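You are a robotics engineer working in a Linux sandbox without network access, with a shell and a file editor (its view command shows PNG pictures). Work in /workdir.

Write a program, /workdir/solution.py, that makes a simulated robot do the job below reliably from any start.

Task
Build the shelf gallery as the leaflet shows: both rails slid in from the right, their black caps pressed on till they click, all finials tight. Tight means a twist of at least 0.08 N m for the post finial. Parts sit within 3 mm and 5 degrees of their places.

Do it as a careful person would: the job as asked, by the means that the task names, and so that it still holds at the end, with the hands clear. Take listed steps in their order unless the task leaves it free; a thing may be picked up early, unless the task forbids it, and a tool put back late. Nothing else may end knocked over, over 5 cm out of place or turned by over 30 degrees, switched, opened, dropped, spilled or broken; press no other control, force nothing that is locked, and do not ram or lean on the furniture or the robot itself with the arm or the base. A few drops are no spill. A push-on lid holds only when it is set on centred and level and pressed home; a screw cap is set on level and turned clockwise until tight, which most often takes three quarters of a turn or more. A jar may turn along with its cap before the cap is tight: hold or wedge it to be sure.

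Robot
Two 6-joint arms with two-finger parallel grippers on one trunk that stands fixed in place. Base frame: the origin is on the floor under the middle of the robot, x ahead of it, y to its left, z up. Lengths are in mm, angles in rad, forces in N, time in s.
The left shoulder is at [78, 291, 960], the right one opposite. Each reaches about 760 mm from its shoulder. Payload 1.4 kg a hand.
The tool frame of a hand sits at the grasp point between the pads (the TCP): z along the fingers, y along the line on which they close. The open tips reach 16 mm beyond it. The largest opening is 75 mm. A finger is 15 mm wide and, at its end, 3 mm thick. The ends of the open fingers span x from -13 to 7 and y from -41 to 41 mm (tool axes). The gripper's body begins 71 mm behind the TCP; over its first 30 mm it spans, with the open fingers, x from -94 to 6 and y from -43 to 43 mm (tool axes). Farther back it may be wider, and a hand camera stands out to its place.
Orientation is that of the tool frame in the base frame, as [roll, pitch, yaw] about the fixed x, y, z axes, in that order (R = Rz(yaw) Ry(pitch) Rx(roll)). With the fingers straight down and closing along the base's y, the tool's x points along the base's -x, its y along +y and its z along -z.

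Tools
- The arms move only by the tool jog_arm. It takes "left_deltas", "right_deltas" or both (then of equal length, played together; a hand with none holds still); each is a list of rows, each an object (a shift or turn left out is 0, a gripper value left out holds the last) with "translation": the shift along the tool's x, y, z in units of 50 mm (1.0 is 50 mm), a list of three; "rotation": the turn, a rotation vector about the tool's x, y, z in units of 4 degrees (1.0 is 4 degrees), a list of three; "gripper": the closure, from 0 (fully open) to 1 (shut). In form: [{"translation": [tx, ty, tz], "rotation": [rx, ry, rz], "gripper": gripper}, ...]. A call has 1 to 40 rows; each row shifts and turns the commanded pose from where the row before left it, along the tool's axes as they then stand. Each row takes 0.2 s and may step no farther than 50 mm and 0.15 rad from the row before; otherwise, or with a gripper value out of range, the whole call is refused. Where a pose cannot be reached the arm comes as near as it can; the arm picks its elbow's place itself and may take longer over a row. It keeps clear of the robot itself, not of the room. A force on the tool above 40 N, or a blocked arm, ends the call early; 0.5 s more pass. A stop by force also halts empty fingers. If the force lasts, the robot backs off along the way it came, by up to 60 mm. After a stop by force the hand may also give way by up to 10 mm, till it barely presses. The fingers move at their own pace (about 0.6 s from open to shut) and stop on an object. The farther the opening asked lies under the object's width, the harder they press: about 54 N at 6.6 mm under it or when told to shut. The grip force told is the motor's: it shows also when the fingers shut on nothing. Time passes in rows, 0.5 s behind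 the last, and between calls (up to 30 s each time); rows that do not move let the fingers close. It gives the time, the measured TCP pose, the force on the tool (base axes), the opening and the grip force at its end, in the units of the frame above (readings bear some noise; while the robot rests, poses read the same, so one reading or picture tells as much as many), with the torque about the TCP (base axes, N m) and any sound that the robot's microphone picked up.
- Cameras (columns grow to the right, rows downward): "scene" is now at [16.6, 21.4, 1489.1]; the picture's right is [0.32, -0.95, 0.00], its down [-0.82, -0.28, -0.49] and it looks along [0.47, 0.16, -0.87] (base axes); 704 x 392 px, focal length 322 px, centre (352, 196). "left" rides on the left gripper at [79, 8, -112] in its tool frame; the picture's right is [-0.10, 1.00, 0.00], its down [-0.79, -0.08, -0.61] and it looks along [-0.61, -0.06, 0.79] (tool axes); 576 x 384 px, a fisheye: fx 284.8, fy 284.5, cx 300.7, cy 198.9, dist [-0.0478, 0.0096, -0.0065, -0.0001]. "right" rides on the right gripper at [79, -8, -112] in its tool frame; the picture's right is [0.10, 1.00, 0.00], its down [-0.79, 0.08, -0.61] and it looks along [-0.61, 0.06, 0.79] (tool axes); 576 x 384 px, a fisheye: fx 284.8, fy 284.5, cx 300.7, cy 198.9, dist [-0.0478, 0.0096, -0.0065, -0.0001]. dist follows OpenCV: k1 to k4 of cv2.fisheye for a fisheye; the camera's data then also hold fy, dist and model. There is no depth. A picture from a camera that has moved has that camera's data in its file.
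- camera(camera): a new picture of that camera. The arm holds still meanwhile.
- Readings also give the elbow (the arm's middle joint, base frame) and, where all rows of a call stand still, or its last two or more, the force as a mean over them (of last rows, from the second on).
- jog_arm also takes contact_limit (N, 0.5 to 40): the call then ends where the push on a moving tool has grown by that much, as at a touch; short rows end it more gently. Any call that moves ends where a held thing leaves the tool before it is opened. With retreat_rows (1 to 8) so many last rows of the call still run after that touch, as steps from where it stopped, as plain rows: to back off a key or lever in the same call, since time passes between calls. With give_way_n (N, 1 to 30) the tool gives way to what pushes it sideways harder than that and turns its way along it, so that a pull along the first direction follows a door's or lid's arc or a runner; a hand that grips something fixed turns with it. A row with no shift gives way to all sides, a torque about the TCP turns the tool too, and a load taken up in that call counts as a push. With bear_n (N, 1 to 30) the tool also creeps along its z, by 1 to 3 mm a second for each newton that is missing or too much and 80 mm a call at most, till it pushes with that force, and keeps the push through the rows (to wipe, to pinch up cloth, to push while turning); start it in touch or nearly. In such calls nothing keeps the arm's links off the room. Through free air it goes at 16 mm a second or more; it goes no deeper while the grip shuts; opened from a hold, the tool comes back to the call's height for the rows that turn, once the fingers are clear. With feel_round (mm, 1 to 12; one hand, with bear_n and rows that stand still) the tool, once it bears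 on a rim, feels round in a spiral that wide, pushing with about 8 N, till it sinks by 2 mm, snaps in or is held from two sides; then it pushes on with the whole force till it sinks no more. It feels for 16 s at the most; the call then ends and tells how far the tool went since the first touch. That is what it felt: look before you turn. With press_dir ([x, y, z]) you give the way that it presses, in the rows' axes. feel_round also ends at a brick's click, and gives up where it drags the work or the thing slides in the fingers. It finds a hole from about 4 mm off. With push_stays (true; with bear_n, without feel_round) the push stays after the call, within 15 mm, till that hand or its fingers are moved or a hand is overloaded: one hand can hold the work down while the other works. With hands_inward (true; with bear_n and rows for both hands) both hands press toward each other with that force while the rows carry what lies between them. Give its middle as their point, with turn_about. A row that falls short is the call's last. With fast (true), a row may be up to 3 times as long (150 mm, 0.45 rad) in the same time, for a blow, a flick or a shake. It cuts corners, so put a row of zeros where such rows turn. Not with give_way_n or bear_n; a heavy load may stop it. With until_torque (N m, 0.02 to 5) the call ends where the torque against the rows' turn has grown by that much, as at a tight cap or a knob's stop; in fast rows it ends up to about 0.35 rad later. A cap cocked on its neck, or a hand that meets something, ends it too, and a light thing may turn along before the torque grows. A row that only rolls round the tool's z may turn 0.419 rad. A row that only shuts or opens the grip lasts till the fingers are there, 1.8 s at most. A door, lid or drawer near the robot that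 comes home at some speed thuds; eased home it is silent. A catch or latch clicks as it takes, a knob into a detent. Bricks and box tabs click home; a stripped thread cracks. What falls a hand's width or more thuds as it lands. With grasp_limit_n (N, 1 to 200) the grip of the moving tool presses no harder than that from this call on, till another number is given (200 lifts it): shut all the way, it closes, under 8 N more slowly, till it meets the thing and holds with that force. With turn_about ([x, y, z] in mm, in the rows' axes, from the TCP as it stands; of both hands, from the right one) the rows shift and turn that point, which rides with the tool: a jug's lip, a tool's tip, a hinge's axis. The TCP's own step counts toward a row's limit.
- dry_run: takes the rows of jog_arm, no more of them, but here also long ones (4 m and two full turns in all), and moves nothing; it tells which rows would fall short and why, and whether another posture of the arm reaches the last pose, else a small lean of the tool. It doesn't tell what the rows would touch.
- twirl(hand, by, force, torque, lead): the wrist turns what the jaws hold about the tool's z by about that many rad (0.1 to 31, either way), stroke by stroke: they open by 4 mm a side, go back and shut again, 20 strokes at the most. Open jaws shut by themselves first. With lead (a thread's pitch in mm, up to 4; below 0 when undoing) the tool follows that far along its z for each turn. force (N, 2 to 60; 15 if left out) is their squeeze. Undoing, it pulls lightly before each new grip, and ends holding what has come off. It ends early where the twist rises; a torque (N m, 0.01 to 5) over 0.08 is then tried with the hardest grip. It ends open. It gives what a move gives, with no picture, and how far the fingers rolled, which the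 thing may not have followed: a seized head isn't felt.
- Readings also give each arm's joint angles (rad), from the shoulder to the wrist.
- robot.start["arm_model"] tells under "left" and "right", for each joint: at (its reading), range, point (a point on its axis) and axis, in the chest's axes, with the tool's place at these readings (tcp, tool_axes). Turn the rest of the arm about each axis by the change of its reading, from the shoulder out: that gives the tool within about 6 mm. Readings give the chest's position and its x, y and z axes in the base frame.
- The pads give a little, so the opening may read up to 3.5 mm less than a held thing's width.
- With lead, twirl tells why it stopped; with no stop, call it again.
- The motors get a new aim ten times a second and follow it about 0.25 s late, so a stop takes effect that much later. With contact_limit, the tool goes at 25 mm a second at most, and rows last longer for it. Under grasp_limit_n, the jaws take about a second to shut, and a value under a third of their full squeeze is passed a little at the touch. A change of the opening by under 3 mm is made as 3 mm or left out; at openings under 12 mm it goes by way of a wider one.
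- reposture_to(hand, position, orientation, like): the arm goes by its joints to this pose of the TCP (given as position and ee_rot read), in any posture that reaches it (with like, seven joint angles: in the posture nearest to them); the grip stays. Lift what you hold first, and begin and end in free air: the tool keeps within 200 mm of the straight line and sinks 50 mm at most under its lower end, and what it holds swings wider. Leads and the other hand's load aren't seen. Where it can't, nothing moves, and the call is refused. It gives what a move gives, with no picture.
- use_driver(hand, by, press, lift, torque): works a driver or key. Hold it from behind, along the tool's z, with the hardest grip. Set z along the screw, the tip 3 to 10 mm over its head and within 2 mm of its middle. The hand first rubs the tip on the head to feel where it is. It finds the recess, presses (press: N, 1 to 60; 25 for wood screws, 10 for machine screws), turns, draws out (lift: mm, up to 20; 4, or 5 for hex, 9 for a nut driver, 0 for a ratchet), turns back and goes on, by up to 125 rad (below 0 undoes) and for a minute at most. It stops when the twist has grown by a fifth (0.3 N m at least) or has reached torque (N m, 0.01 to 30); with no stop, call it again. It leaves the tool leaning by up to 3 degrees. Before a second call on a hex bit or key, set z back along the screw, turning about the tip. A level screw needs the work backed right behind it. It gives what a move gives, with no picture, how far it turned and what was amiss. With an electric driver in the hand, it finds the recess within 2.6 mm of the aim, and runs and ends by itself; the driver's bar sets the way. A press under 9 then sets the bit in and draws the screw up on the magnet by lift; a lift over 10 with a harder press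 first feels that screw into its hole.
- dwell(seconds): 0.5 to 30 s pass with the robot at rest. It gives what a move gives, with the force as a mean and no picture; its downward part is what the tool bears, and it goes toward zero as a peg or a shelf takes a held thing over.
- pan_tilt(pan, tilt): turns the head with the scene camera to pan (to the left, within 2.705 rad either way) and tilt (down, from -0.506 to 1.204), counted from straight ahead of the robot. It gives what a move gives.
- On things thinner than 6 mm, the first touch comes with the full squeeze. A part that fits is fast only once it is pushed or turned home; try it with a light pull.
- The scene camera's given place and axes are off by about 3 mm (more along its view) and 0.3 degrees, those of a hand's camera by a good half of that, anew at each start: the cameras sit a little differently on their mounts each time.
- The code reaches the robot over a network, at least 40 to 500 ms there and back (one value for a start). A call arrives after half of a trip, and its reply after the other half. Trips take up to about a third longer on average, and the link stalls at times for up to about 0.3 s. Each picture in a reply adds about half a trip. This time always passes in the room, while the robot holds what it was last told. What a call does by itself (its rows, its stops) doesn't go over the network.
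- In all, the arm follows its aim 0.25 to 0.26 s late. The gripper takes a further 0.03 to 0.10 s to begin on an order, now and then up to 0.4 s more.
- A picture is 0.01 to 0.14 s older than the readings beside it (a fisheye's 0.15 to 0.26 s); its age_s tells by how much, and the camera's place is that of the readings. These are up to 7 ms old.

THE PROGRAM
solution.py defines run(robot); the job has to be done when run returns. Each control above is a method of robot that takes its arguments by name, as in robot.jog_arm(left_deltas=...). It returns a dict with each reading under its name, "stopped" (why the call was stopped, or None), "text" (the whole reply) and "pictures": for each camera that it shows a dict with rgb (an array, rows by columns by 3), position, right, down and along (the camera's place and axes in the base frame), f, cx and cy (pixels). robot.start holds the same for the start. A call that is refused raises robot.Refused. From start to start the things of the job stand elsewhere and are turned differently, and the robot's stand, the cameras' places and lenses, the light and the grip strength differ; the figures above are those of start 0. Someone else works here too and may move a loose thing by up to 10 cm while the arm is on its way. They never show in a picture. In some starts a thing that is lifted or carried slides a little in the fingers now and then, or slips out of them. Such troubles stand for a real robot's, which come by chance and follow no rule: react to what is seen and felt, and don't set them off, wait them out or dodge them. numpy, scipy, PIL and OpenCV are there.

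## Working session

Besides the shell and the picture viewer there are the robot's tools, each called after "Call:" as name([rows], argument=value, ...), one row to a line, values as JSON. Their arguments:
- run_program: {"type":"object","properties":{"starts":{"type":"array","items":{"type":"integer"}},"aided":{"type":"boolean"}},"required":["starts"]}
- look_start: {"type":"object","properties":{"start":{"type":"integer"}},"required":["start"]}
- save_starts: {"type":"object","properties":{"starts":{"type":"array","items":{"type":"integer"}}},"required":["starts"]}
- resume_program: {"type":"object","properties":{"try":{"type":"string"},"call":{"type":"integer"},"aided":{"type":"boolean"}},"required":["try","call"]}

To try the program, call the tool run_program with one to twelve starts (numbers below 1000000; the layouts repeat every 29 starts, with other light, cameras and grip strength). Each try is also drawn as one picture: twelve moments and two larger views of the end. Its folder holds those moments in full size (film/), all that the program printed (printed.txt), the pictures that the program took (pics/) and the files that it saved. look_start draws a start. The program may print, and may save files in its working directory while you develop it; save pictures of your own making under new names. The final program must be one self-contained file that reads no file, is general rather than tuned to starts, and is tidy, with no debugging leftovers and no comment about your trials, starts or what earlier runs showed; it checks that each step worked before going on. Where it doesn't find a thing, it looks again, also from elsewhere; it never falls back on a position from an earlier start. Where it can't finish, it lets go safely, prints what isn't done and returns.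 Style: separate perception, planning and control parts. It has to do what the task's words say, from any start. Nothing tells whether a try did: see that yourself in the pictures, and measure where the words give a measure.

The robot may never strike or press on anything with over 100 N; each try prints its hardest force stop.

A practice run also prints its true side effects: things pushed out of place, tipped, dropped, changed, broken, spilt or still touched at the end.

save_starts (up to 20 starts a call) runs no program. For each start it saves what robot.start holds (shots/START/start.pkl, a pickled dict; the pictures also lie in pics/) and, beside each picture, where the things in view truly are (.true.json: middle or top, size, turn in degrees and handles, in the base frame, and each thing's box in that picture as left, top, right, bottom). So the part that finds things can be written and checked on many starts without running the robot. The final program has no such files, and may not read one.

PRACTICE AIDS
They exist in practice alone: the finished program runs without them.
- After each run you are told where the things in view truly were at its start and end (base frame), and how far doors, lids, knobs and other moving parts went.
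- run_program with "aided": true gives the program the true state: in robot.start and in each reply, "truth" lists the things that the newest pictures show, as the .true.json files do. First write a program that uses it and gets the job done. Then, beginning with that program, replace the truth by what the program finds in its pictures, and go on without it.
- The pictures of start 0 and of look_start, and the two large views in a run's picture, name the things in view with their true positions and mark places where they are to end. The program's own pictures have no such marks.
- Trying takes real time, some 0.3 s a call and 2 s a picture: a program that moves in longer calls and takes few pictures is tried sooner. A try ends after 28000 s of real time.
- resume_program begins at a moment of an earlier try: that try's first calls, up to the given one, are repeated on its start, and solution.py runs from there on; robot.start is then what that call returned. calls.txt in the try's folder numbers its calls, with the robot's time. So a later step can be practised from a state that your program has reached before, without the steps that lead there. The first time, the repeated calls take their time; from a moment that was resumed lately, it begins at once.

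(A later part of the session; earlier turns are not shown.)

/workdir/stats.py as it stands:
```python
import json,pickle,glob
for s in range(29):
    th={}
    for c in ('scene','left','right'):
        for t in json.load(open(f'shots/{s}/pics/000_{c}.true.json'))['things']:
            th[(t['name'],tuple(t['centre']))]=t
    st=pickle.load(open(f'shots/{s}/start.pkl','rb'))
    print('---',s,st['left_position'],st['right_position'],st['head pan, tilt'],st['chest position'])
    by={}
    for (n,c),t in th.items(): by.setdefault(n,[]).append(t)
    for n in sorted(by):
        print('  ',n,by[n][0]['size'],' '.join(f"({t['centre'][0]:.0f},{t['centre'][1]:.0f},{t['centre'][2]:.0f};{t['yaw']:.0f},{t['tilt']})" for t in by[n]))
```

View /workdir/v/m0.png

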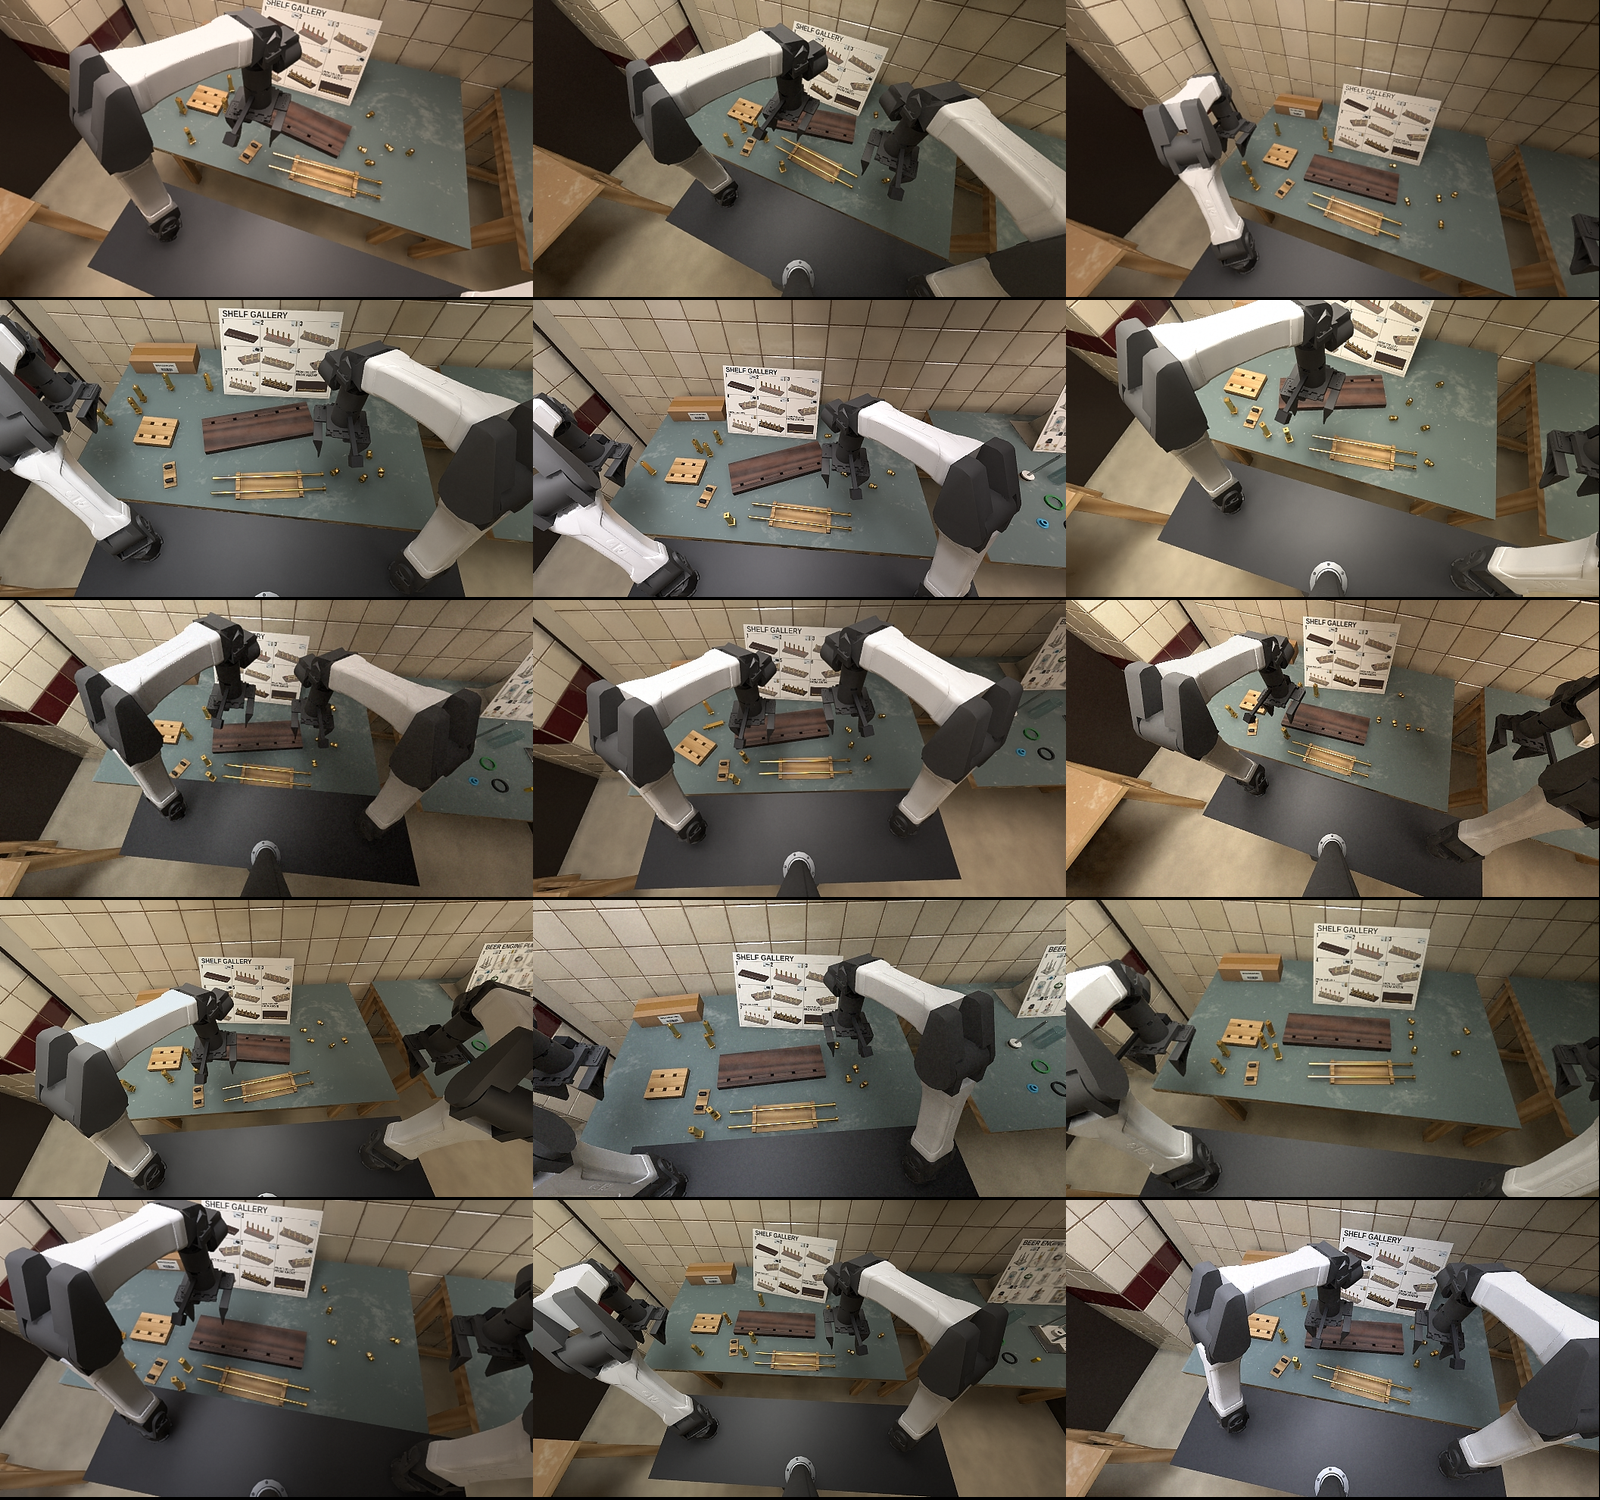

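```bash
cd /workdir; sed -i "s/range(29)/range(16,29)/; s/st\['head pan, tilt'\]/st.get('head pan, tilt')/" stats.py; python3 stats.py; python3 -c "
import pickle
s=pickle.load(open('shots/16/start.pkl','rb'))
print(s['text']); print(s.keys())"
```

```text
--- 16 [353.2, 174.6, 952.0] [320.6, -530.5, 952.4] None [-0.0, 0.0, 959.9]
   end cap rest [40.0, 90.0, 11.0] (322,235,735;-78,0)
   gallery post [24.0, 24.0, 96.0] (462,259,778;124,0) (332,312,778;133,0) (393,479,778;-44,0) (683,207,778;146,0) (675,121,778;162,0)
   gallery rail [16.0, 16.0, 363.0] (322,3,750;174,90) (371,-2,750;174,90)
   oak shelf board [400.0, 140.0, 24.0] (494,9,742;-91,0)
   post finial [21.0, 21.0, 32.0] (429,-245,740;169,96) (538,-270,740;-73,96) (375,-284,740;100,96) (643,-163,740;12,96) (671,-299,740;-10,96)
   rail end cap [16.0, 15.0, 24.0] (296,229,746;-168,90) (345,240,746;-168,90)
--- 17 [220.7, 501.7, 1008.2] [292.6, -414.4, 951.3] [0.173, 1.103] [0.2, -0.0, 960.0]
   end cap rest [40.0, 90.0, 11.0] (322,413,735;-65,0)
   gallery post [24.0, 24.0, 96.0] (665,574,778;118,0) (368,340,778;-51,0) (604,513,778;73,0) (333,625,778;63,0) (313,501,778;76,0)
   gallery rail [16.0, 16.0, 363.0] (329,59,750;-178,90) (379,61,750;-178,90)
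   oak shelf board [400.0, 140.0, 24.0] (537,221,742;-102,0)
   post finial [21.0, 21.0, 32.0] (454,-30,740;-70,96) (556,-116,740;-39,96) (523,-197,746;72,0) (584,-24,740;140,96) (625,-171,740;5,96)
   rail end cap [16.0, 15.0, 24.0] (298,402,746;-155,90) (344,423,746;-155,90)
--- 18 [312.3, 544.3, 953.3] [323.6, -84.5, 953.0] [0.255, 1.169] [-0.2, -0.0, 959.9]
   gallery post [24.0, 24.0, 96.0] (567,558,778;151,0) (638,216,778;136,0) (573,412,778;40,0) (319,228,778;67,0) (323,466,778;49,0)
   gallery rail [16.0, 16.0, 363.0] (317,-47,750;171,90) (366,-55,750;171,90)
   oak shelf board [400.0, 140.0, 24.0] (499,145,742;89,0)
   post finial [21.0, 21.0, 32.0] (630,-83,740;-20,96) (402,-312,740;131,96) (499,-347,740;-25,96) (693,-148,740;-125,96) (579,-138,740;165,96)
   rail end cap [16.0, 15.0, 24.0] (330,320,746;-161,90) (377,336,746;-161,90)
   rail rest [220.0, 90.0, 21.0] (342,-55,740;-99,0)
--- 19 [348.3, 497.4, 952.0] [294.4, -156.5, 1022.7] [0.099, 1.082] [-0.1, -0.0, 960.0]
   gallery post [24.0, 24.0, 96.0] (274,427,778;12,0) (452,512,778;-139,0) (566,281,778;166,0) (322,428,778;-94,0) (498,260,778;94,0)
   gallery rail [16.0, 16.0, 363.0] (245,-2,750;-179,90) (295,-1,750;-179,90)
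   oak shelf board [400.0, 140.0, 24.0] (468,3,742;-94,0)
   post finial [21.0, 21.0, 32.0] (412,-280,740;152,96) (331,-283,740;102,96) (430,-416,740;-60,96) (556,-238,740;25,96) (699,-268,740;-135,96)
   post holder [130.0, 110.0, 24.0] (450,405,742;-90,0)
   rail end cap [16.0, 15.0, 24.0] (289,336,746;-176,90) (339,339,746;-176,90)
--- 20 [347.9, 186.1, 951.5] [350.2, -495.0, 951.6] [-0.038, 1.026] [0.0, 0.0, 959.9]
   gallery post [24.0, 24.0, 96.0] (466,606,740;139,93) (306,254,778;-78,0) (417,496,740;98,93) (428,331,778;165,0) (675,343,778;74,0)
   gallery rail [16.0, 16.0, 363.0] (329,29,750;175,90) (378,25,750;175,90)
   oak shelf board [400.0, 140.0, 24.0] (552,139,742;-88,0)
   post finial [21.0, 21.0, 32.0] (490,-133,740;115,96) (539,-180,740;63,96) (513,-327,740;134,96) (646,-165,740;-11,96) (718,-252,740;-98,96)
   rail end cap [16.0, 15.0, 24.0] (359,440,746;-179,90) (409,441,746;-179,90)
   rail rest [220.0, 90.0, 21.0] (354,24,740;-95,0)
--- 21 [355.0, 174.5, 953.3] [327.0, -524.3, 953.1] [0.066, 1.068] [-0.0, 0.0, 959.9]
   end cap rest [40.0, 90.0, 11.0] (412,306,735;-68,0)
   gallery post [24.0, 24.0, 96.0] (445,237,778;-136,0) (597,430,778;33,0) (362,224,778;-114,0) (378,411,778;-10,0) (305,192,778;160,0)
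   gallery rail [16.0, 16.0, 363.0] (342,-37,750;179,90) (392,-38,750;179,90)
   oak shelf board [400.0, 140.0, 24.0] (570,116,742;-84,0)
   post finial [21.0, 21.0, 32.0] (454,-69,740;-93,96) (455,-234,740;20,96) (562,-128,740;57,96) (623,-203,740;70,96) (469,-169,740;-178,96)
   rail end cap [16.0, 15.0, 24.0] (388,297,746;-158,90) (434,315,746;-158,90)
--- 22 [319.8, 92.6, 953.4] [303.0, -140.9, 1008.2] [0.178, 1.065] [-0.2, 0.0, 960.1]
   gallery post [24.0, 24.0, 96.0] (290,211,778;-145,0) (298,468,778;143,0) (400,472,778;16,0) (435,358,778;142,0) (365,218,778;33,0)
   gallery rail [16.0, 16.0, 363.0] (313,-44,750;176,90) (363,-47,750;176,90)
   oak shelf board [400.0, 140.0, 24.0] (574,31,742;105,0)
   post finial [21.0, 21.0, 32.0] (432,-222,740;-176,96) (492,-265,740;59,96) (603,-285,740;-173,96) (510,-213,746;98,0) (472,-382,740;143,96)
   rail end cap [16.0, 15.0, 24.0] (331,286,746;-173,90) (381,292,746;-173,90)
   rail rest [220.0, 90.0, 21.0] (339,-49,740;-94,0)
--- 23 [355.2, 173.5, 952.9] [306.2, -131.3, 986.7] [0.183, 0.99] [0.1, 0.1, 960.0]
   gallery post [24.0, 24.0, 96.0] (556,334,784;-133,4) (813,432,778;46,0) (439,289,778;1,0) (576,545,778;38,0) (477,431,778;-82,0)
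   gallery rail [16.0, 16.0, 363.0] (426,33,750;166,90) (474,21,750;166,90)
   oak shelf board [400.0, 140.0, 24.0] (663,77,742;-106,0)
   post finial [21.0, 21.0, 32.0] (450,-222,740;44,96) (522,-204,740;-84,96) (501,-286,740;-71,96) (570,-270,740;7,96) (581,-359,740;-63,96)
   rail end cap [16.0, 15.0, 24.0] (400,347,746;-154,90) (445,369,746;-154,90)
   rail rest [220.0, 90.0, 21.0] (450,23,740;-104,0)
--- 24 [336.6, 512.6, 952.9] [316.3, -535.5, 952.5] [0.278, 0.953] [-0.2, 0.0, 960.0]
   gallery post [24.0, 24.0, 96.0] (463,334,778;-15,0) (305,228,778;134,0) (602,369,778;-26,0) (416,317,778;-166,0) (571,557,778;173,0)
   gallery rail [16.0, 16.0, 363.0] (274,-61,750;177,90) (324,-64,750;177,90)
   oak shelf board [400.0, 140.0, 24.0] (482,73,742;-100,0)
   post finial [21.0, 21.0, 32.0] (504,-205,740;-148,96) (350,-295,740;-58,96) (600,-396,740;-106,96) (577,-258,740;-85,96) (666,-278,740;-149,96)
   post holder [130.0, 110.0, 24.0] (450,455,742;-90,0)
   rail end cap [16.0, 15.0, 24.0] (270,372,746;-158,90) (316,391,746;-158,90)
--- 25 [207.0, 513.8, 999.4] [299.5, -399.3, 949.7] [0.368, 0.942] [-0.0, 0.1, 959.7]
   end cap rest [40.0, 90.0, 11.0] (373,429,735;-68,0)
   gallery post [24.0, 24.0, 96.0] (379,594,778;-28,0) (511,707,740;-143,93) (692,505,778;-21,0) (339,318,778;-55,0) (379,521,778;92,0)
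   gallery rail [16.0, 16.0, 363.0] (350,103,750;-179,90) (400,104,750;-179,90)
   oak shelf board [400.0, 140.0, 24.0] (556,264,742;101,0)
   post finial [21.0, 21.0, 32.0] (489,-88,740;68,96) (453,-143,740;-156,96) (489,-202,740;90,96) (492,8,740;52,96) (571,-40,740;-57,96)
   rail end cap [16.0, 15.0, 24.0] (349,419,746;-158,90) (396,438,746;-158,90)
--- 26 [357.8, 164.1, 950.9] [352.7, -495.8, 951.6] [0.028, 0.958] [0.0, 0.0, 959.9]
   gallery post [24.0, 24.0, 96.0] (602,549,778;-17,0) (494,439,740;-136,93) (634,247,778;88,0) (280,340,778;-161,0) (411,275,778;-102,0)
   gallery rail [16.0, 16.0, 363.0] (314,63,750;-178,90) (364,65,750;-178,90)
   oak shelf board [400.0, 140.0, 24.0] (525,183,742;-91,0)
   post finial [21.0, 21.0, 32.0] (483,-64,740;-100,96) (587,-188,740;24,96) (440,-190,740;43,96) (633,19,740;-171,96) (633,-120,740;143,96)
   rail end cap [16.0, 15.0, 24.0] (294,405,746;175,90) (344,400,746;175,90)
   rail rest [220.0, 90.0, 21.0] (340,60,740;-88,0)
--- 27 [313.4, 544.5, 946.5] [341.6, -507.2, 951.9] [0.37, 1.131] [-0.0, 0.0, 959.9]
   end cap rest [40.0, 90.0, 11.0] (311,460,735;-128,0)
   gallery post [24.0, 24.0, 96.0] (254,548,778;-153,0) (354,579,778;-107,0) (541,419,778;9,0) (335,222,778;175,0) (426,397,778;-100,0)
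   gallery rail [16.0, 16.0, 363.0] (266,11,750;175,90) (316,7,750;175,90)
   oak shelf board [400.0, 140.0, 24.0] (470,150,742;-90,0)
   post finial [21.0, 21.0, 32.0] (504,-99,740;-90,96) (529,-228,740;109,96) (451,-314,740;143,96) (539,-156,740;-172,96) (583,-298,740;-3,96)
   rail end cap [16.0, 15.0, 24.0] (290,476,746;142,90) (330,445,746;142,90)
--- 28 [257.3, 85.6, 1002.6] [304.3, -135.7, 993.1] None [0.2, 0.0, 960.0]
   gallery post [24.0, 24.0, 96.0] (552,608,778;-104,0) (341,250,778;141,0) (625,342,778;17,0) (290,220,778;137,0) (313,484,778;64,0)
   gallery rail [16.0, 16.0, 363.0] (292,-44,750;-175,90) (342,-40,750;-175,90)
   oak shelf board [400.0, 140.0, 24.0] (511,109,742;92,0)
   post finial [21.0, 21.0, 32.0] (428,-170,740;124,96) (578,-194,740;49,96) (341,-288,740;58,96) (649,-279,740;12,96) (485,-347,740;-91,96)
   rail end cap [16.0, 15.0, 24.0] (260,354,746;-157,90) (306,373,746;-157,90)
   rail rest [220.0, 90.0, 21.0] (318,-46,740;-85,0)
time: 0.0
left_position: [353.2, 174.6, 952.0]
left_ee_rot: [-3.14, -0.005, -3.14]
left_wrist_force: [0.5, 0.1, 0.2]
left_torque: [0.02, -0.02, 0.0]
left_finger_gap: 74.9
left_finger_force: 0.1
left_joint angles: [0.354, 0.344, 0.0, 1.532, 1.269, 1.567, 0.354]
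left_elbow: [162.1, 262.1, 1209.1]
right_position: [320.6, -530.5, 952.4]
right_ee_rot: [-3.129, 0.0, 3.141]
right_wrist_force: [0.3, -0.3, 0.1]
right_torque: [-0.01, -0.04, 0.0]
right_finger_gap: 74.9
right_finger_force: 0.0
right_joint angles: [-0.644, 0.422, 0.0, 1.421, 1.292, 1.58, -0.644]
right_elbow: [162.9, -376.9, 1200.9]
chest position: [-0.0, 0.0, 959.9]
chest axes: [[1.0, 0.0, 0.0], [0.0, 1.0, 0.0], [0.0, 0.0, 1.0]]
dict_keys(['stopped', 'text', 'time', 'left_position', 'left_ee_rot', 'left_wrist_force', 'left_torque', 'left_finger_gap', 'left_finger_force', 'left_joint angles', 'left_elbow', 'right_position', 'right_ee_rot', 'right_wrist_force', 'right_torque', 'right_finger_gap', 'right_finger_force', 'right_joint angles', 'right_elbow', 'chest position', 'chest axes', 'pictures', 'arm_model'])
```

View /workdir/v/m1.png

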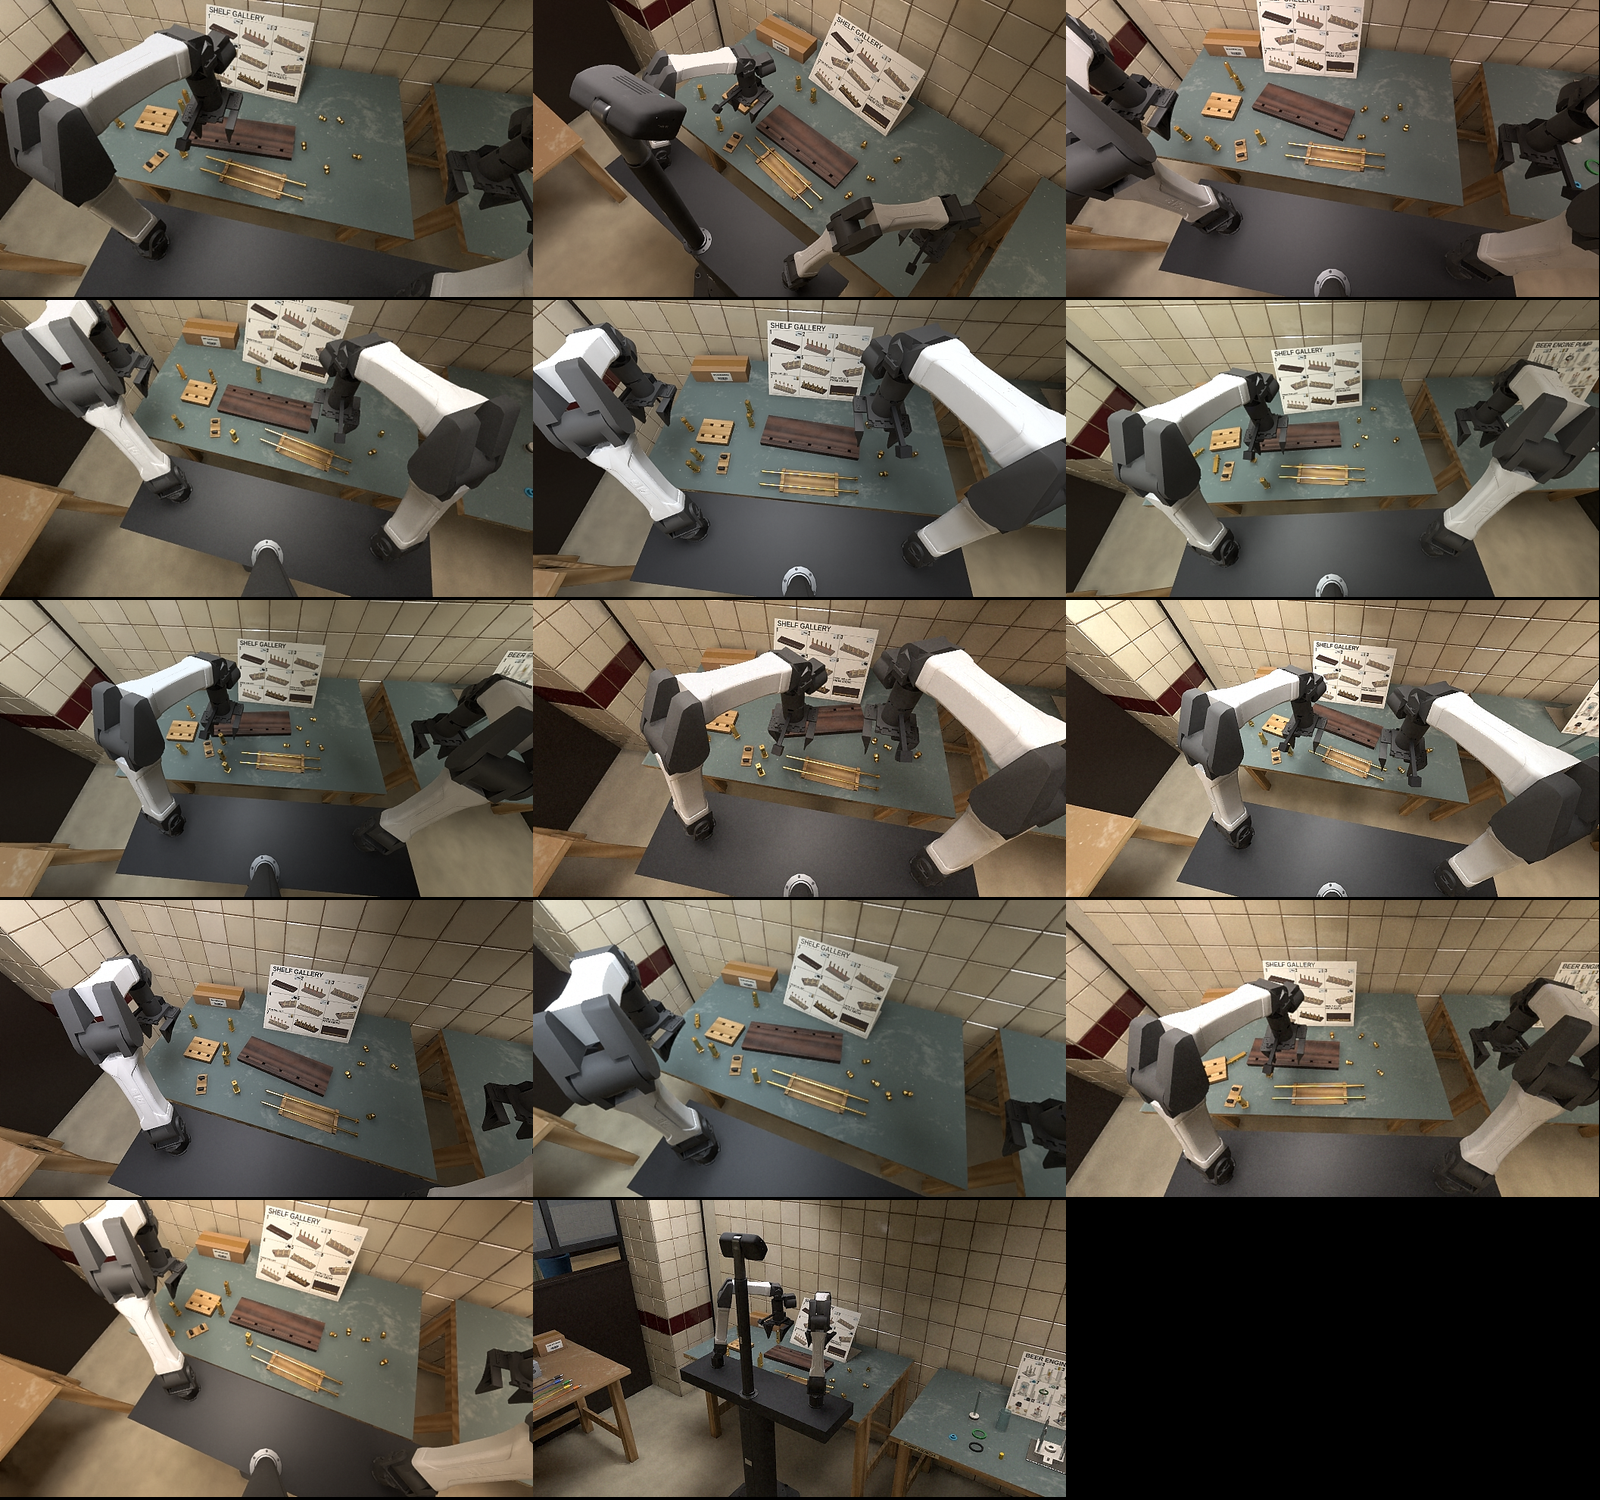

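```bash
cd /workdir; cat > kin0.py <<'E'
import pickle,numpy as np
from scipy.spatial.transform import Rotation as Rot
np.set_printoptions(precision=3,suppress=True,linewidth=150)
for s in (0,1,2,5,16):
  st=pickle.load(open(f'shots/{s}/start.pkl','rb'))
  for h in ('left','right'):
    m=st['arm_model'][h]
    P=np.array(m['point']);A=np.array(m['axis']);q=np.array(m['at'])
    tcp=np.array(m['tcp']);T=np.array(m['tool_axes']).T
    ref=np.array([0,0,0,np.pi/2,np.pi/2,np.pi/2,0])
    for j in range(7):
        if j==2: continue
        R=Rot.from_rotvec(A[j]/np.linalg.norm(A[j])*(ref[j]-q[j])).as_matrix()
        for k in range(j+1,7):
            P[k]=P[j]+R@(P[k]-P[j]);A[k]=R@A[k]
        tcp=P[j]+R@(tcp-P[j]);T=R@T
    print(s,h,P[[0,1,3,4,5,6]].round(1).tolist(),tcp.round(1))
    if s==0: print(A,T)
for s in range(29):
  st=pickle.load(open(f'shots/{s}/start.pkl','rb'))
  p=st['pictures']
  out=[s,p['scene']['position'],p['scene']['f'],p['scene']['rgb'].shape[:2]]
  for h in ('left','right'):
    R=Rot.from_euler('xyz',st[h+'_ee_rot']).as_matrix()
    out+=[(R.T@(p[h]['position']-st[h+'_position'])).round(1),(R.T@p[h]['along']).round(3),p[h]['f'],p[h]['cx'],p[h]['cy']]
  if s<6 or s in(16,28): print(*out)
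E
python3 kin0.py
```

```text
0 left [[60.0, 300.0, -40.9], [80.0, 300.0, 0.0], [80.0, 300.0, 264.0], [325.0, 299.9, 324.1], [364.5, 300.0, 250.0], [325.0, 300.0, 214.8]] [281.  300.   83.7]
[[ 0.  0. -1.]
 [ 0.  1.  0.]
 [ 0.  0.  0.]
 [ 0.  1.  0.]
 [ 0.  1.  0.]
 [ 1. -0.  0.]
 [-0. -0.  1.]] [[-1.  0.  0.]
 [ 0.  1.  0.]
 [-0.  0. -1.]]
0 right [[60.0, -300.0, -40.9], [80.0, -299.9, 0.0], [80.0, -300.0, 264.0], [325.0, -299.9, 324.1], [364.5, -300.0, 250.1], [325.0, -300.0, 214.7]] [ 281.  -299.9   83.7]
[[ 0.  0.  1.]
 [ 0.  1.  0.]
 [ 0.  0.  0.]
 [ 0.  1. -0.]
 [ 0.  1. -0.]
 [-1.  0. -0.]
 [ 0.  0. -1.]] [[-1.  0.  0.]
 [ 0.  1.  0.]
 [-0.  0. -1.]]
1 left [[60.0, 300.0, -40.9], [80.0, 300.0, -0.0], [80.0, 300.0, 264.0], [325.0, 299.9, 324.0], [364.5, 299.9, 250.0], [325.0, 300.0, 214.7]] [281.1 300.   83.7]
1 right [[60.0, -300.0, -40.9], [80.0, -300.0, 0.0], [79.9, -300.0, 264.0], [325.0, -300.0, 324.0], [364.5, -300.0, 250.1], [325.0, -300.0, 214.7]] [ 281.  -299.9   83.8]
2 left [[60.0, 300.0, -40.9], [80.0, 300.0, -0.0], [80.0, 300.0, 264.0], [325.0, 300.0, 324.0], [364.5, 300.0, 249.9], [325.0, 300.0, 214.7]] [281.  300.1  83.6]
2 right [[60.0, -300.0, -40.9], [80.0, -300.0, 0.0], [80.0, -300.0, 264.0], [325.0, -299.9, 324.0], [364.5, -300.0, 250.0], [325.0, -300.0, 214.8]] [ 281.  -300.    83.7]
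5 left [[60.0, 300.0, -40.9], [80.0, 300.0, 0.0], [80.0, 300.0, 264.0], [325.0, 300.0, 324.0], [364.5, 300.0, 250.0], [325.0, 300.0, 214.7]] [281.  300.   83.7]
5 right [[60.0, -300.0, -40.9], [80.0, -299.9, 0.0], [80.1, -300.0, 264.0], [325.1, -300.0, 324.0], [364.5, -299.9, 250.0], [325.0, -300.0, 214.7]] [ 281.  -300.    83.7]
16 left [[60.0, 300.0, -40.9], [80.1, 300.0, 0.0], [79.9, 300.0, 264.0], [325.0, 299.9, 324.0], [364.5, 300.0, 250.0], [325.0, 300.0, 214.7]] [281.  300.   83.7]
16 right [[60.0, -300.0, -40.9], [80.0, -300.0, 0.0], [80.0, -300.0, 264.0], [325.0, -299.9, 324.0], [364.5, -300.0, 250.0], [325.0, -300.0, 214.7]] [ 281.  -300.    83.7]
0 [  16.6   21.4 1489.1] 322.2 (392, 704) [  79.7    7.3 -113.1] [-0.609 -0.058  0.791] 284.8 300.7 198.9 [  78.8   -8.2 -113.2] [-0.609  0.061  0.791] 284.8 300.7 198.9
1 [  12.3   26.5 1487. ] 256.0 (392, 704) [  78.4    7.4 -112.9] [-0.609 -0.059  0.791] 284.8 300.7 198.9 [  78.5   -8.2 -113.2] [-0.608  0.06   0.791] 284.8 300.7 198.9
2 [  26.4   25.1 1501.6] 263.6 (392, 704) [  78.     7.1 -112.7] [-0.609 -0.058  0.791] 284.8 300.7 198.9 [  78.6   -7.8 -113.1] [-0.609  0.061  0.791] 284.8 300.7 198.9
3 [  18.8    6.9 1488.1] 321.8 (392, 704) [  79.1    8.5 -112.7] [-0.61  -0.059  0.79 ] 284.8 300.7 198.9 [  78.9   -7.4 -113.2] [-0.609  0.059  0.791] 284.8 300.7 198.9
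4 [  28.2    5.3 1498.6] 281.5 (392, 704) [  79.1    8.7 -113.4] [-0.609 -0.059  0.791] 284.8 300.7 198.9 [  79.    -7.3 -112.9] [-0.609  0.06   0.791] 284.8 300.7 198.9
5 [  11.    16.8 1482.9] 310.2 (392, 704) [  78.5    6.7 -113. ] [-0.609 -0.057  0.791] 284.8 300.7 198.9 [  78.8   -8.2 -113.5] [-0.608  0.062  0.792] 284.8 300.7 198.9
16 [-135.8 -488.6 2104.9] 538.5 (392, 704) [  78.9    8.9 -113. ] [-0.609 -0.062  0.791] 284.8 300.7 198.9 [  79.1   -7.7 -113.2] [-0.609  0.059  0.791] 284.8 300.7 198.9
28 [-1201.9 -1080.7  1924.9] 538.5 (392, 704) [  78.8    8.4 -112.9] [-0.61 -0.06  0.79] 284.8 300.7 198.9 [  78.8   -7.1 -113. ] [-0.61   0.058  0.79 ] 284.8 300.7 198.9
```

Call:
look_start(start=3)

```text
time: 0.0
left_position: [313.7, 544.6, 953.0]
left_ee_rot: [3.131, 0.003, -3.142]
left_wrist_force: [-0.2, -0.6, -1.0]
left_torque: [-0.01, 0.06, 0.0]
left_finger_gap: 75.0
left_finger_force: 0.0
left_joint angles: [-0.684, 0.433, 0.0, 1.401, 1.297, 1.576, -0.684]
left_elbow: [161.0, 383.0, 1199.8]
right_position: [309.5, -124.3, 953.4]
right_ee_rot: [3.133, 0.004, -3.138]
right_wrist_force: [-1.3, 0.1, -0.6]
right_torque: [0.01, 0.0, 0.01]
right_finger_gap: 75.0
right_finger_force: 0.1
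right_joint angles: [0.536, 0.265, 0.0, 1.63, 1.241, 1.566, 0.534]
right_elbow: [137.0, -254.0, 1215.0]
chest position: [0.0, -0.1, 960.1]
chest axes: [[1.0, 0.0004, 0.0], [-0.0004, 1.0, 0.0], [0.0, 0.0, 1.0]]
head pan, tilt: [0.105, 1.07]
pictures: runs/004_start3/pics/000_scene.png, runs/004_start3/pics/000_right.png, runs/004_start3/pics/000_left.png
```

```bash
mkdir -p /workdir/src && cd /workdir && cat > src/kin.py <<'E'
import math
import numpy as np
import cv2

# ----------------------------------------------------------------------------
# Geometry helpers
# ----------------------------------------------------------------------------
UP = np.array([0.0, 0.0, 1.0])


def vec(*values):
    return np.array(values, float)


def unit(v):
    v = np.asarray(v, float)
    return v / max(np.linalg.norm(v), 1e-12)


def rot_x(a):
    c, s = math.cos(a), math.sin(a)
    return np.array([[1, 0, 0], [0, c, -s], [0, s, c]])


def rot_y(a):
    c, s = math.cos(a), math.sin(a)
    return np.array([[c, 0, s], [0, 1, 0], [-s, 0, c]])


def rot_z(a):
    c, s = math.cos(a), math.sin(a)
    return np.array([[c, -s, 0], [s, c, 0], [0, 0, 1]])


def rot_exp(v):
    return cv2.Rodrigues(np.asarray(v, float).reshape(3, 1))[0]


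def rot_log(R):
    w = vec(R[2, 1] - R[1, 2], R[0, 2] - R[2, 0], R[1, 0] - R[0, 1]) / 2
    s, c = np.linalg.norm(w), (np.trace(R) - 1) / 2
    if s < 1e-6:
        return w if c > 0 else cv2.Rodrigues(np.ascontiguousarray(R))[0].ravel()
    return w / s * math.atan2(s, c)


def pose(R=None, p=None):
    T = np.eye(4)
    if R is not None:
        T[:3, :3] = R
    if p is not None:
        T[:3, 3] = p
    return T


def inverse(T):
    return pose(T[:3, :3].T, -T[:3, :3].T @ T[:3, 3])


def apply(T, points):
    return np.asarray(points, float) @ T[:3, :3].T + T[:3, 3]


def shifted(T, shift):
    return pose(T[:3, :3], T[:3, 3] + shift)


def blend(A, B, t):
    R = A[:3, :3] @ rot_exp(t * rot_log(A[:3, :3].T @ B[:3, :3]))
    return pose(R, (1 - t) * A[:3, 3] + t * B[:3, 3])


def pose_gap(A, B):
    """Distance (mm) and angle (rad) between two poses."""
    return np.linalg.norm(A[:3, 3] - B[:3, 3]), np.linalg.norm(rot_log(A[:3, :3].T @ B[:3, :3]))


def wrap(a, period=2 * math.pi):
    return (a + period / 2) % period - period / 2


def heading(a):
    return vec(math.cos(a), math.sin(a), 0)


def tool_axes(z, y):
    """Orientation with the fingers along z, closing as nearly as possible along y."""
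    z = unit(z)
    y = unit(y - z * np.dot(y, z))
    return np.column_stack([np.cross(y, z), y, z])


def tool_down(yaw=0.0, lean=0.0):
    """Fingers down, camera on the side opposite to `yaw`; `lean` swings the tips towards `yaw`."""
    return rot_z(yaw) @ rot_y(-lean) @ np.diag([-1.0, 1.0, -1.0])


# ----------------------------------------------------------------------------
# Arm kinematics (both arms in the right arm's sign convention)
# ----------------------------------------------------------------------------
ARM_BASE = {"left": vec(60, 300, 960), "right": vec(60, -300, 960)}
SHOULDER_OUT, UPPER_ARM, WRIST_DROP = 20.0, 264.0, 74.0
FOREARM = vec(245, 0, 60)
TCP_FROM_WRIST = vec(44, 0, 166.3)
JOINT_LOW = vec(-2.5, -1.536, 0.035, -1.536, -1.536, -2.059)
JOINT_HIGH = vec(2.5, 2.059, 3.054, 1.536, 1.536, 2.059)


def joints_from_reading(side, reading):
    q = np.asarray(reading, float)
    s = 1.0 if side == "right" else -1.0
    return vec(s * q[0], q[1], q[3], q[4], s * (q[5] - math.pi / 2), s * q[6])


def arm_chain(side, q):
    """Tool pose, a point on each joint's axis, and the axes."""
    R1 = rot_z(q[0])
    shoulder = ARM_BASE[side] + R1[:, 0] * SHOULDER_OUT
    elbow = shoulder + R1 @ rot_y(q[1]) @ vec(0, 0, UPPER_ARM)
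    wrist = elbow + R1 @ rot_y(q[1] + q[2] - math.pi / 2) @ FOREARM
    R4 = R1 @ rot_y(q[1] + q[2] + q[3] - math.pi)
    centre = wrist - R4[:, 2] * WRIST_DROP
    R = R4 @ rot_x(-q[4]) @ rot_z(-q[5]) @ np.diag([-1.0, 1.0, -1.0])
    points = np.array([ARM_BASE[side], shoulder, elbow, wrist, centre, centre])
    axes = np.array([UP, R1[:, 1], R1[:, 1], R1[:, 1], -R4[:, 0], R[:, 2]])
    return pose(R, centre + R @ TCP_FROM_WRIST), points, axes


def forward(side, q):
    return arm_chain(side, q)[0]


def jacobian(side, q):
    T, points, axes = arm_chain(side, q)
    return np.vstack([np.cross(axes, T[:3, 3] - points).T, axes.T])


def solve_joints(side, T):
    """Elbow-up joint angles for a tool pose, or None if it lies beyond the arm's length."""
    R = T[:3, :3]
    centre = T[:3, 3] - R @ TCP_FROM_WRIST - ARM_BASE[side]
    q0 = math.atan2(centre[1], centre[0])
    M = rot_z(-q0) @ R @ np.diag([-1.0, 1.0, -1.0])
    pitch = math.atan2(M[0, 2], M[2, 2])
    q4 = math.asin(max(-1.0, min(1.0, M[1, 2])))
    q5 = -math.atan2(M[1, 0], M[1, 1])
    r = math.hypot(centre[0], centre[1]) + WRIST_DROP * math.sin(pitch) - SHOULDER_OUT
    h = centre[2] + WRIST_DROP * math.cos(pitch)
    fore = math.hypot(FOREARM[0], FOREARM[2])
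    c = (r * r + h * h - UPPER_ARM ** 2 - fore ** 2) / (2 * UPPER_ARM * fore)
    if abs(c) > 1:
        return None
    bend = math.acos(c)
    q1 = math.atan2(r, h) - math.atan2(fore * math.sin(bend), UPPER_ARM + fore * c)
    q2 = bend + math.atan2(FOREARM[2], FOREARM[0])
    return vec(q0, q1, q2, wrap(pitch + math.pi - q1 - q2), q4, q5)


def reach_margin(side, T):
    """How far (rad) the pose lies inside the joint ranges and off the stretched elbow."""
    q = solve_joints(side, T)
    if q is None:
        return -1.0
    return min((q - JOINT_LOW).min(), (JOINT_HIGH - q).min(), q[2] - 0.45)
E
cat > kin1.py <<'E'
import sys; sys.path.insert(0,'src')
from kin import *
import pickle
from scipy.spatial.transform import Rotation as Rot
np.set_printoptions(precision=3,suppress=True,linewidth=150)
for s in (0,1,2):
  st=pickle.load(open(f'shots/{s}/start.pkl','rb'))
  for h in ('left','right'):
    q=joints_from_reading(h,st[h+'_joint angles'])
    T=pose(Rot.from_euler('xyz',st[h+'_ee_rot']).as_matrix(),st[h+'_position'])
    print(pose_gap(forward(h,q),T),solve_joints(h,T)-q)
rng=np.random.default_rng(0)
for i in range(5):
    q=rng.uniform([-1,0,.5,-1,-1,-2],[1,1,2,1,1,2]); print(solve_joints('left',forward('left',q))-q)
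for z in (740,770,810,850,900):
  out=[]
  for lean in (0,15,30,45,60,75,90):
    rs=[r for r in range(100,900,5) if reach_margin('left',pose(tool_down(0,math.radians(lean)),vec(60+r,300,z)))>0.05]
    out.append((lean,min(rs),max(rs)) if rs else None)
  print(z,out)
E
python3 kin1.py
cat src/kin.py > solution.py; cat >> solution.py <<'E'

import os, time, pickle
from scipy.spatial.transform import Rotation as Rot
def rd(r, side):
    return pose(Rot.from_euler('xyz', r[side+'_ee_rot']).as_matrix(), r[side+'_position'])
def rows(A,B,grip=None,step=30,rstep=0.12):
    d,a=pose_gap(A,B); n=max(1,int(math.ceil(max(d/step,a/rstep))))
    out=[];P=A
    for i in range(1,n+1):
        Q=blend(A,B,i/n); D=inverse(P)@Q; P=Q
        r={'translation':(D[:3,3]/50).tolist(),'rotation':(rot_log(D[:3,:3])/math.radians(4)).tolist()}
        if grip is not None: r['gripper']=grip
        out.append(r)
    return out
def run(robot):
    np.set_printoptions(precision=3,suppress=True,linewidth=150)
    print(os.getcwd(), os.listdir('.'))
    print([a for a in dir(robot) if not a.startswith('_')])
    print(robot.start.get('truth'))
    cmd={s:rd(robot.start,s) for s in ('left','right')}
    def go(side,T,**k):
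        t=time.time()
        r=robot.jog_arm(**{side+'_deltas':rows(cmd[side],T,**k)}); cmd[side]=T
        M=rd(r,side)
        print('go',side,T[:3,3],'err',M[:3,3]-T[:3,3],np.degrees(rot_log(M[:3,:3]@T[:3,:3].T)),r['stopped'],list(r['pictures']),r['time'],round(time.time()-t,2))
        return r
    def pic(side):
        t=time.time(); r=robot.camera(camera=side); print('pic',side,r['time'],round(time.time()-t,2)); return r
    r=go('left',shifted(cmd['left'],vec(0,0,0.01)))
    print(r['text'])
    for i in range(3):
        go('left',shifted(cmd['left'],vec(0,0,0.01)))
    go('left',pose(tool_down(0,0),vec(330,450,1000)))
    r=pic('scene'); print(r['text'])
    go('left',pose(tool_down(-0.3,0.5),vec(450,250,1000)))
    pic('left')
    go('left',pose(tool_down(-0.2,0.6),vec(600,200,1030)))
    pic('left')
    go('left',pose(tool_down(-0.2,0.6),vec(660,220,1040)))
    pic('left')
    go('left',pose(tool_down(-0.2,0.6),vec(660,110,1040)))
    pic('left')
    go('left',pose(tool_down(-0.2,0.6),vec(660,110,940)))
    pic('left')
    go('left',pose(tool_down(-0.2,0.6),vec(660,220,940)))
    r=pic('left')
    go('left',pose(tool_down(-0.2,0.6),vec(500,220,1000)))
E
```

```text
(np.float64(0.18503766624102844), np.float64(0.001113822212605412)) [ 0.    -0.    -0.    -0.001  0.001 -0.   ]
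(np.float64(0.3578105975177665), np.float64(0.0014740223006792937)) [ 0.     0.001 -0.     0.001 -0.001  0.   ]
(np.float64(0.5001136609772073), np.float64(0.00242081736173186)) [ 0.001 -0.001 -0.    -0.    -0.001  0.001]
(np.float64(0.44985006462794747), np.float64(0.001734911306968371)) [ 0.002 -0.     0.001 -0.     0.002  0.001]
(np.float64(0.746658761047151), np.float64(0.0008555691549482498)) [ 0.002 -0.001 -0.     0.001  0.001  0.001]
(np.float64(0.22368460883781138), np.float64(0.0009570522176548471)) [-0.    -0.     0.    -0.     0.001  0.   ]
[ 0.  0. -0.  0. -0.  0.]
[-0.  0. -0.  0. -0. -0.]
[-0.  0. -0.  0. -0.  0.]
[-0.  0.  0. -0.  0.  0.]
[0. 0. 0. 0. 0. 0.]
740 [(0, 100, 485), (15, 135, 550), (30, 200, 610), (45, 255, 670), (60, 345, 710), (75, 485, 735), (90, 600, 740)]
770 [(0, 100, 485), (15, 125, 545), (30, 195, 610), (45, 260, 670), (60, 310, 715), (75, 465, 745), (90, 590, 750)]
810 [(0, 100, 475), (15, 100, 540), (30, 160, 605), (45, 245, 665), (60, 305, 715), (75, 425, 750), (90, 570, 760)]
850 [(0, 100, 470), (15, 100, 530), (30, 100, 595), (45, 195, 660), (60, 295, 715), (75, 355, 750), (90, 545, 765)]
900 [(0, 100, 445), (15, 100, 515), (30, 100, 580), (45, 120, 650), (60, 185, 705), (75, 330, 750), (90, 485, 770)]
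```

View /workdir/runs/004_start3/pics/000_scene.png

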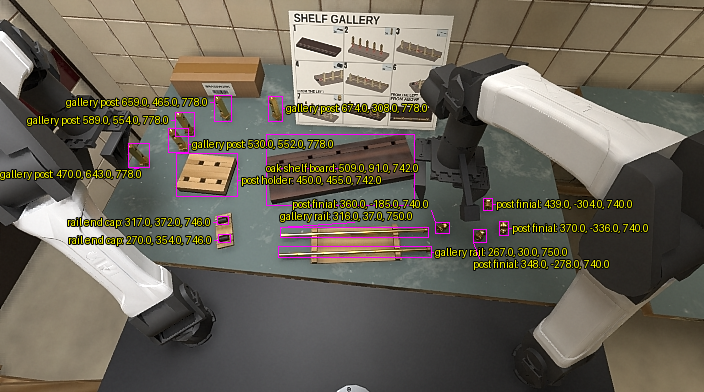

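```bash
cd /workdir; python3 -c "
import json,numpy as np
def ray(s,u,v):
    c=json.load(open(f'shots/{s}/pics/000_scene.json'))
    d=np.array(c['along'])+np.array(c['right'])*(u-c['cx'])/c['f']+np.array(c['down'])*(v-c['cy'])/c['f']
    return np.array(c['position']),d
def hit(s,u,v,z=730):
    p,d=ray(s,u,v); return (p+d*(z-p[2])/d[2]).round()
print(hit(3,297,127),hit(3,440,131),[hit(3,291,12,z) for z in (950,1000,1050)],[hit(3,453,12,z) for z in (950,1000,1050)])
print(hit(3,160,245),hit(3,520,285),hit(3,170,52),hit(3,540,55))
print(hit(0,462,139),[hit(0,505,28,z) for z in (950,1000,1050)])
"
python3 - <<'E'
s=open('/workdir/solution.py').read()
i=s.index("    go('left',pose(tool_down(-0.3,0.5)")
s=s[:i]+'''    go('left',pose(tool_down(-0.3,0.9),vec(500,200,1020)))
    pic('left')
    go('left',pose(tool_down(-0.2,1.25),vec(650,150,1010)))
    pic('left')
    for y,z in ((240,1040),(130,1040),(20,1040),(20,940),(130,940),(240,940)):
        go('left',pose(tool_down(-0.25,1.3),vec(730 if z>1000 else 715,y,z)))
        pic('left')
    go('left',pose(tool_down(-0.2,0.6),vec(500,220,1000)))
    go('left',pose(tool_down(0,0),vec(350,350,950)))
    go('left',pose(tool_down(0,0),vec(359,424,850)))
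    pic('left')
    go('left',pose(tool_down(0.9,0.7),vec(359,424,850)))
    pic('left')
    go('left',pose(tool_down(0,0),vec(390,300,880)))
    go('left',pose(tool_down(0,0),vec(390,215,790)))
    pic('left')
    go('left',pose(tool_down(-1.2,0.5),vec(390,215,800)))
    pic('left')
    go('left',pose(tool_down(-0.2,0.4),vec(530,190,800)))
    pic('left')
    go('left',pose(tool_down(0,0),vec(390,300,950)))
    go('right',pose(tool_down(0,0),vec(400,-200,950)))
    go('right',pose(tool_down(0.1,0.2),vec(490,-187,780)))
    pic('right')
    go('right',pose(tool_down(0.7,0.8),vec(490,-187,810)))
    pic('right')
    go('right',pose(tool_down(0,0),vec(390,-215,790)))
    pic('right')
'''
open('/workdir/solution.py','w').write(s)
E
```

```text
[652. 242. 730.] [ 682. -190.  730.] [array([872., 267., 950.]), array([ 793.,  243., 1000.]), array([ 714.,  219., 1050.])] [array([ 919., -180.,  950.]), array([ 836., -162., 1000.]), array([ 752., -145., 1050.])]
[244. 509. 730.] [ 237. -364.  730.] [944. 755. 730.] [1065. -550.  730.]
[719. -88. 730.] [array([ 941., -103.,  950.]), array([ 856.,  -92., 1000.]), array([ 770.,  -80., 1050.])]
```

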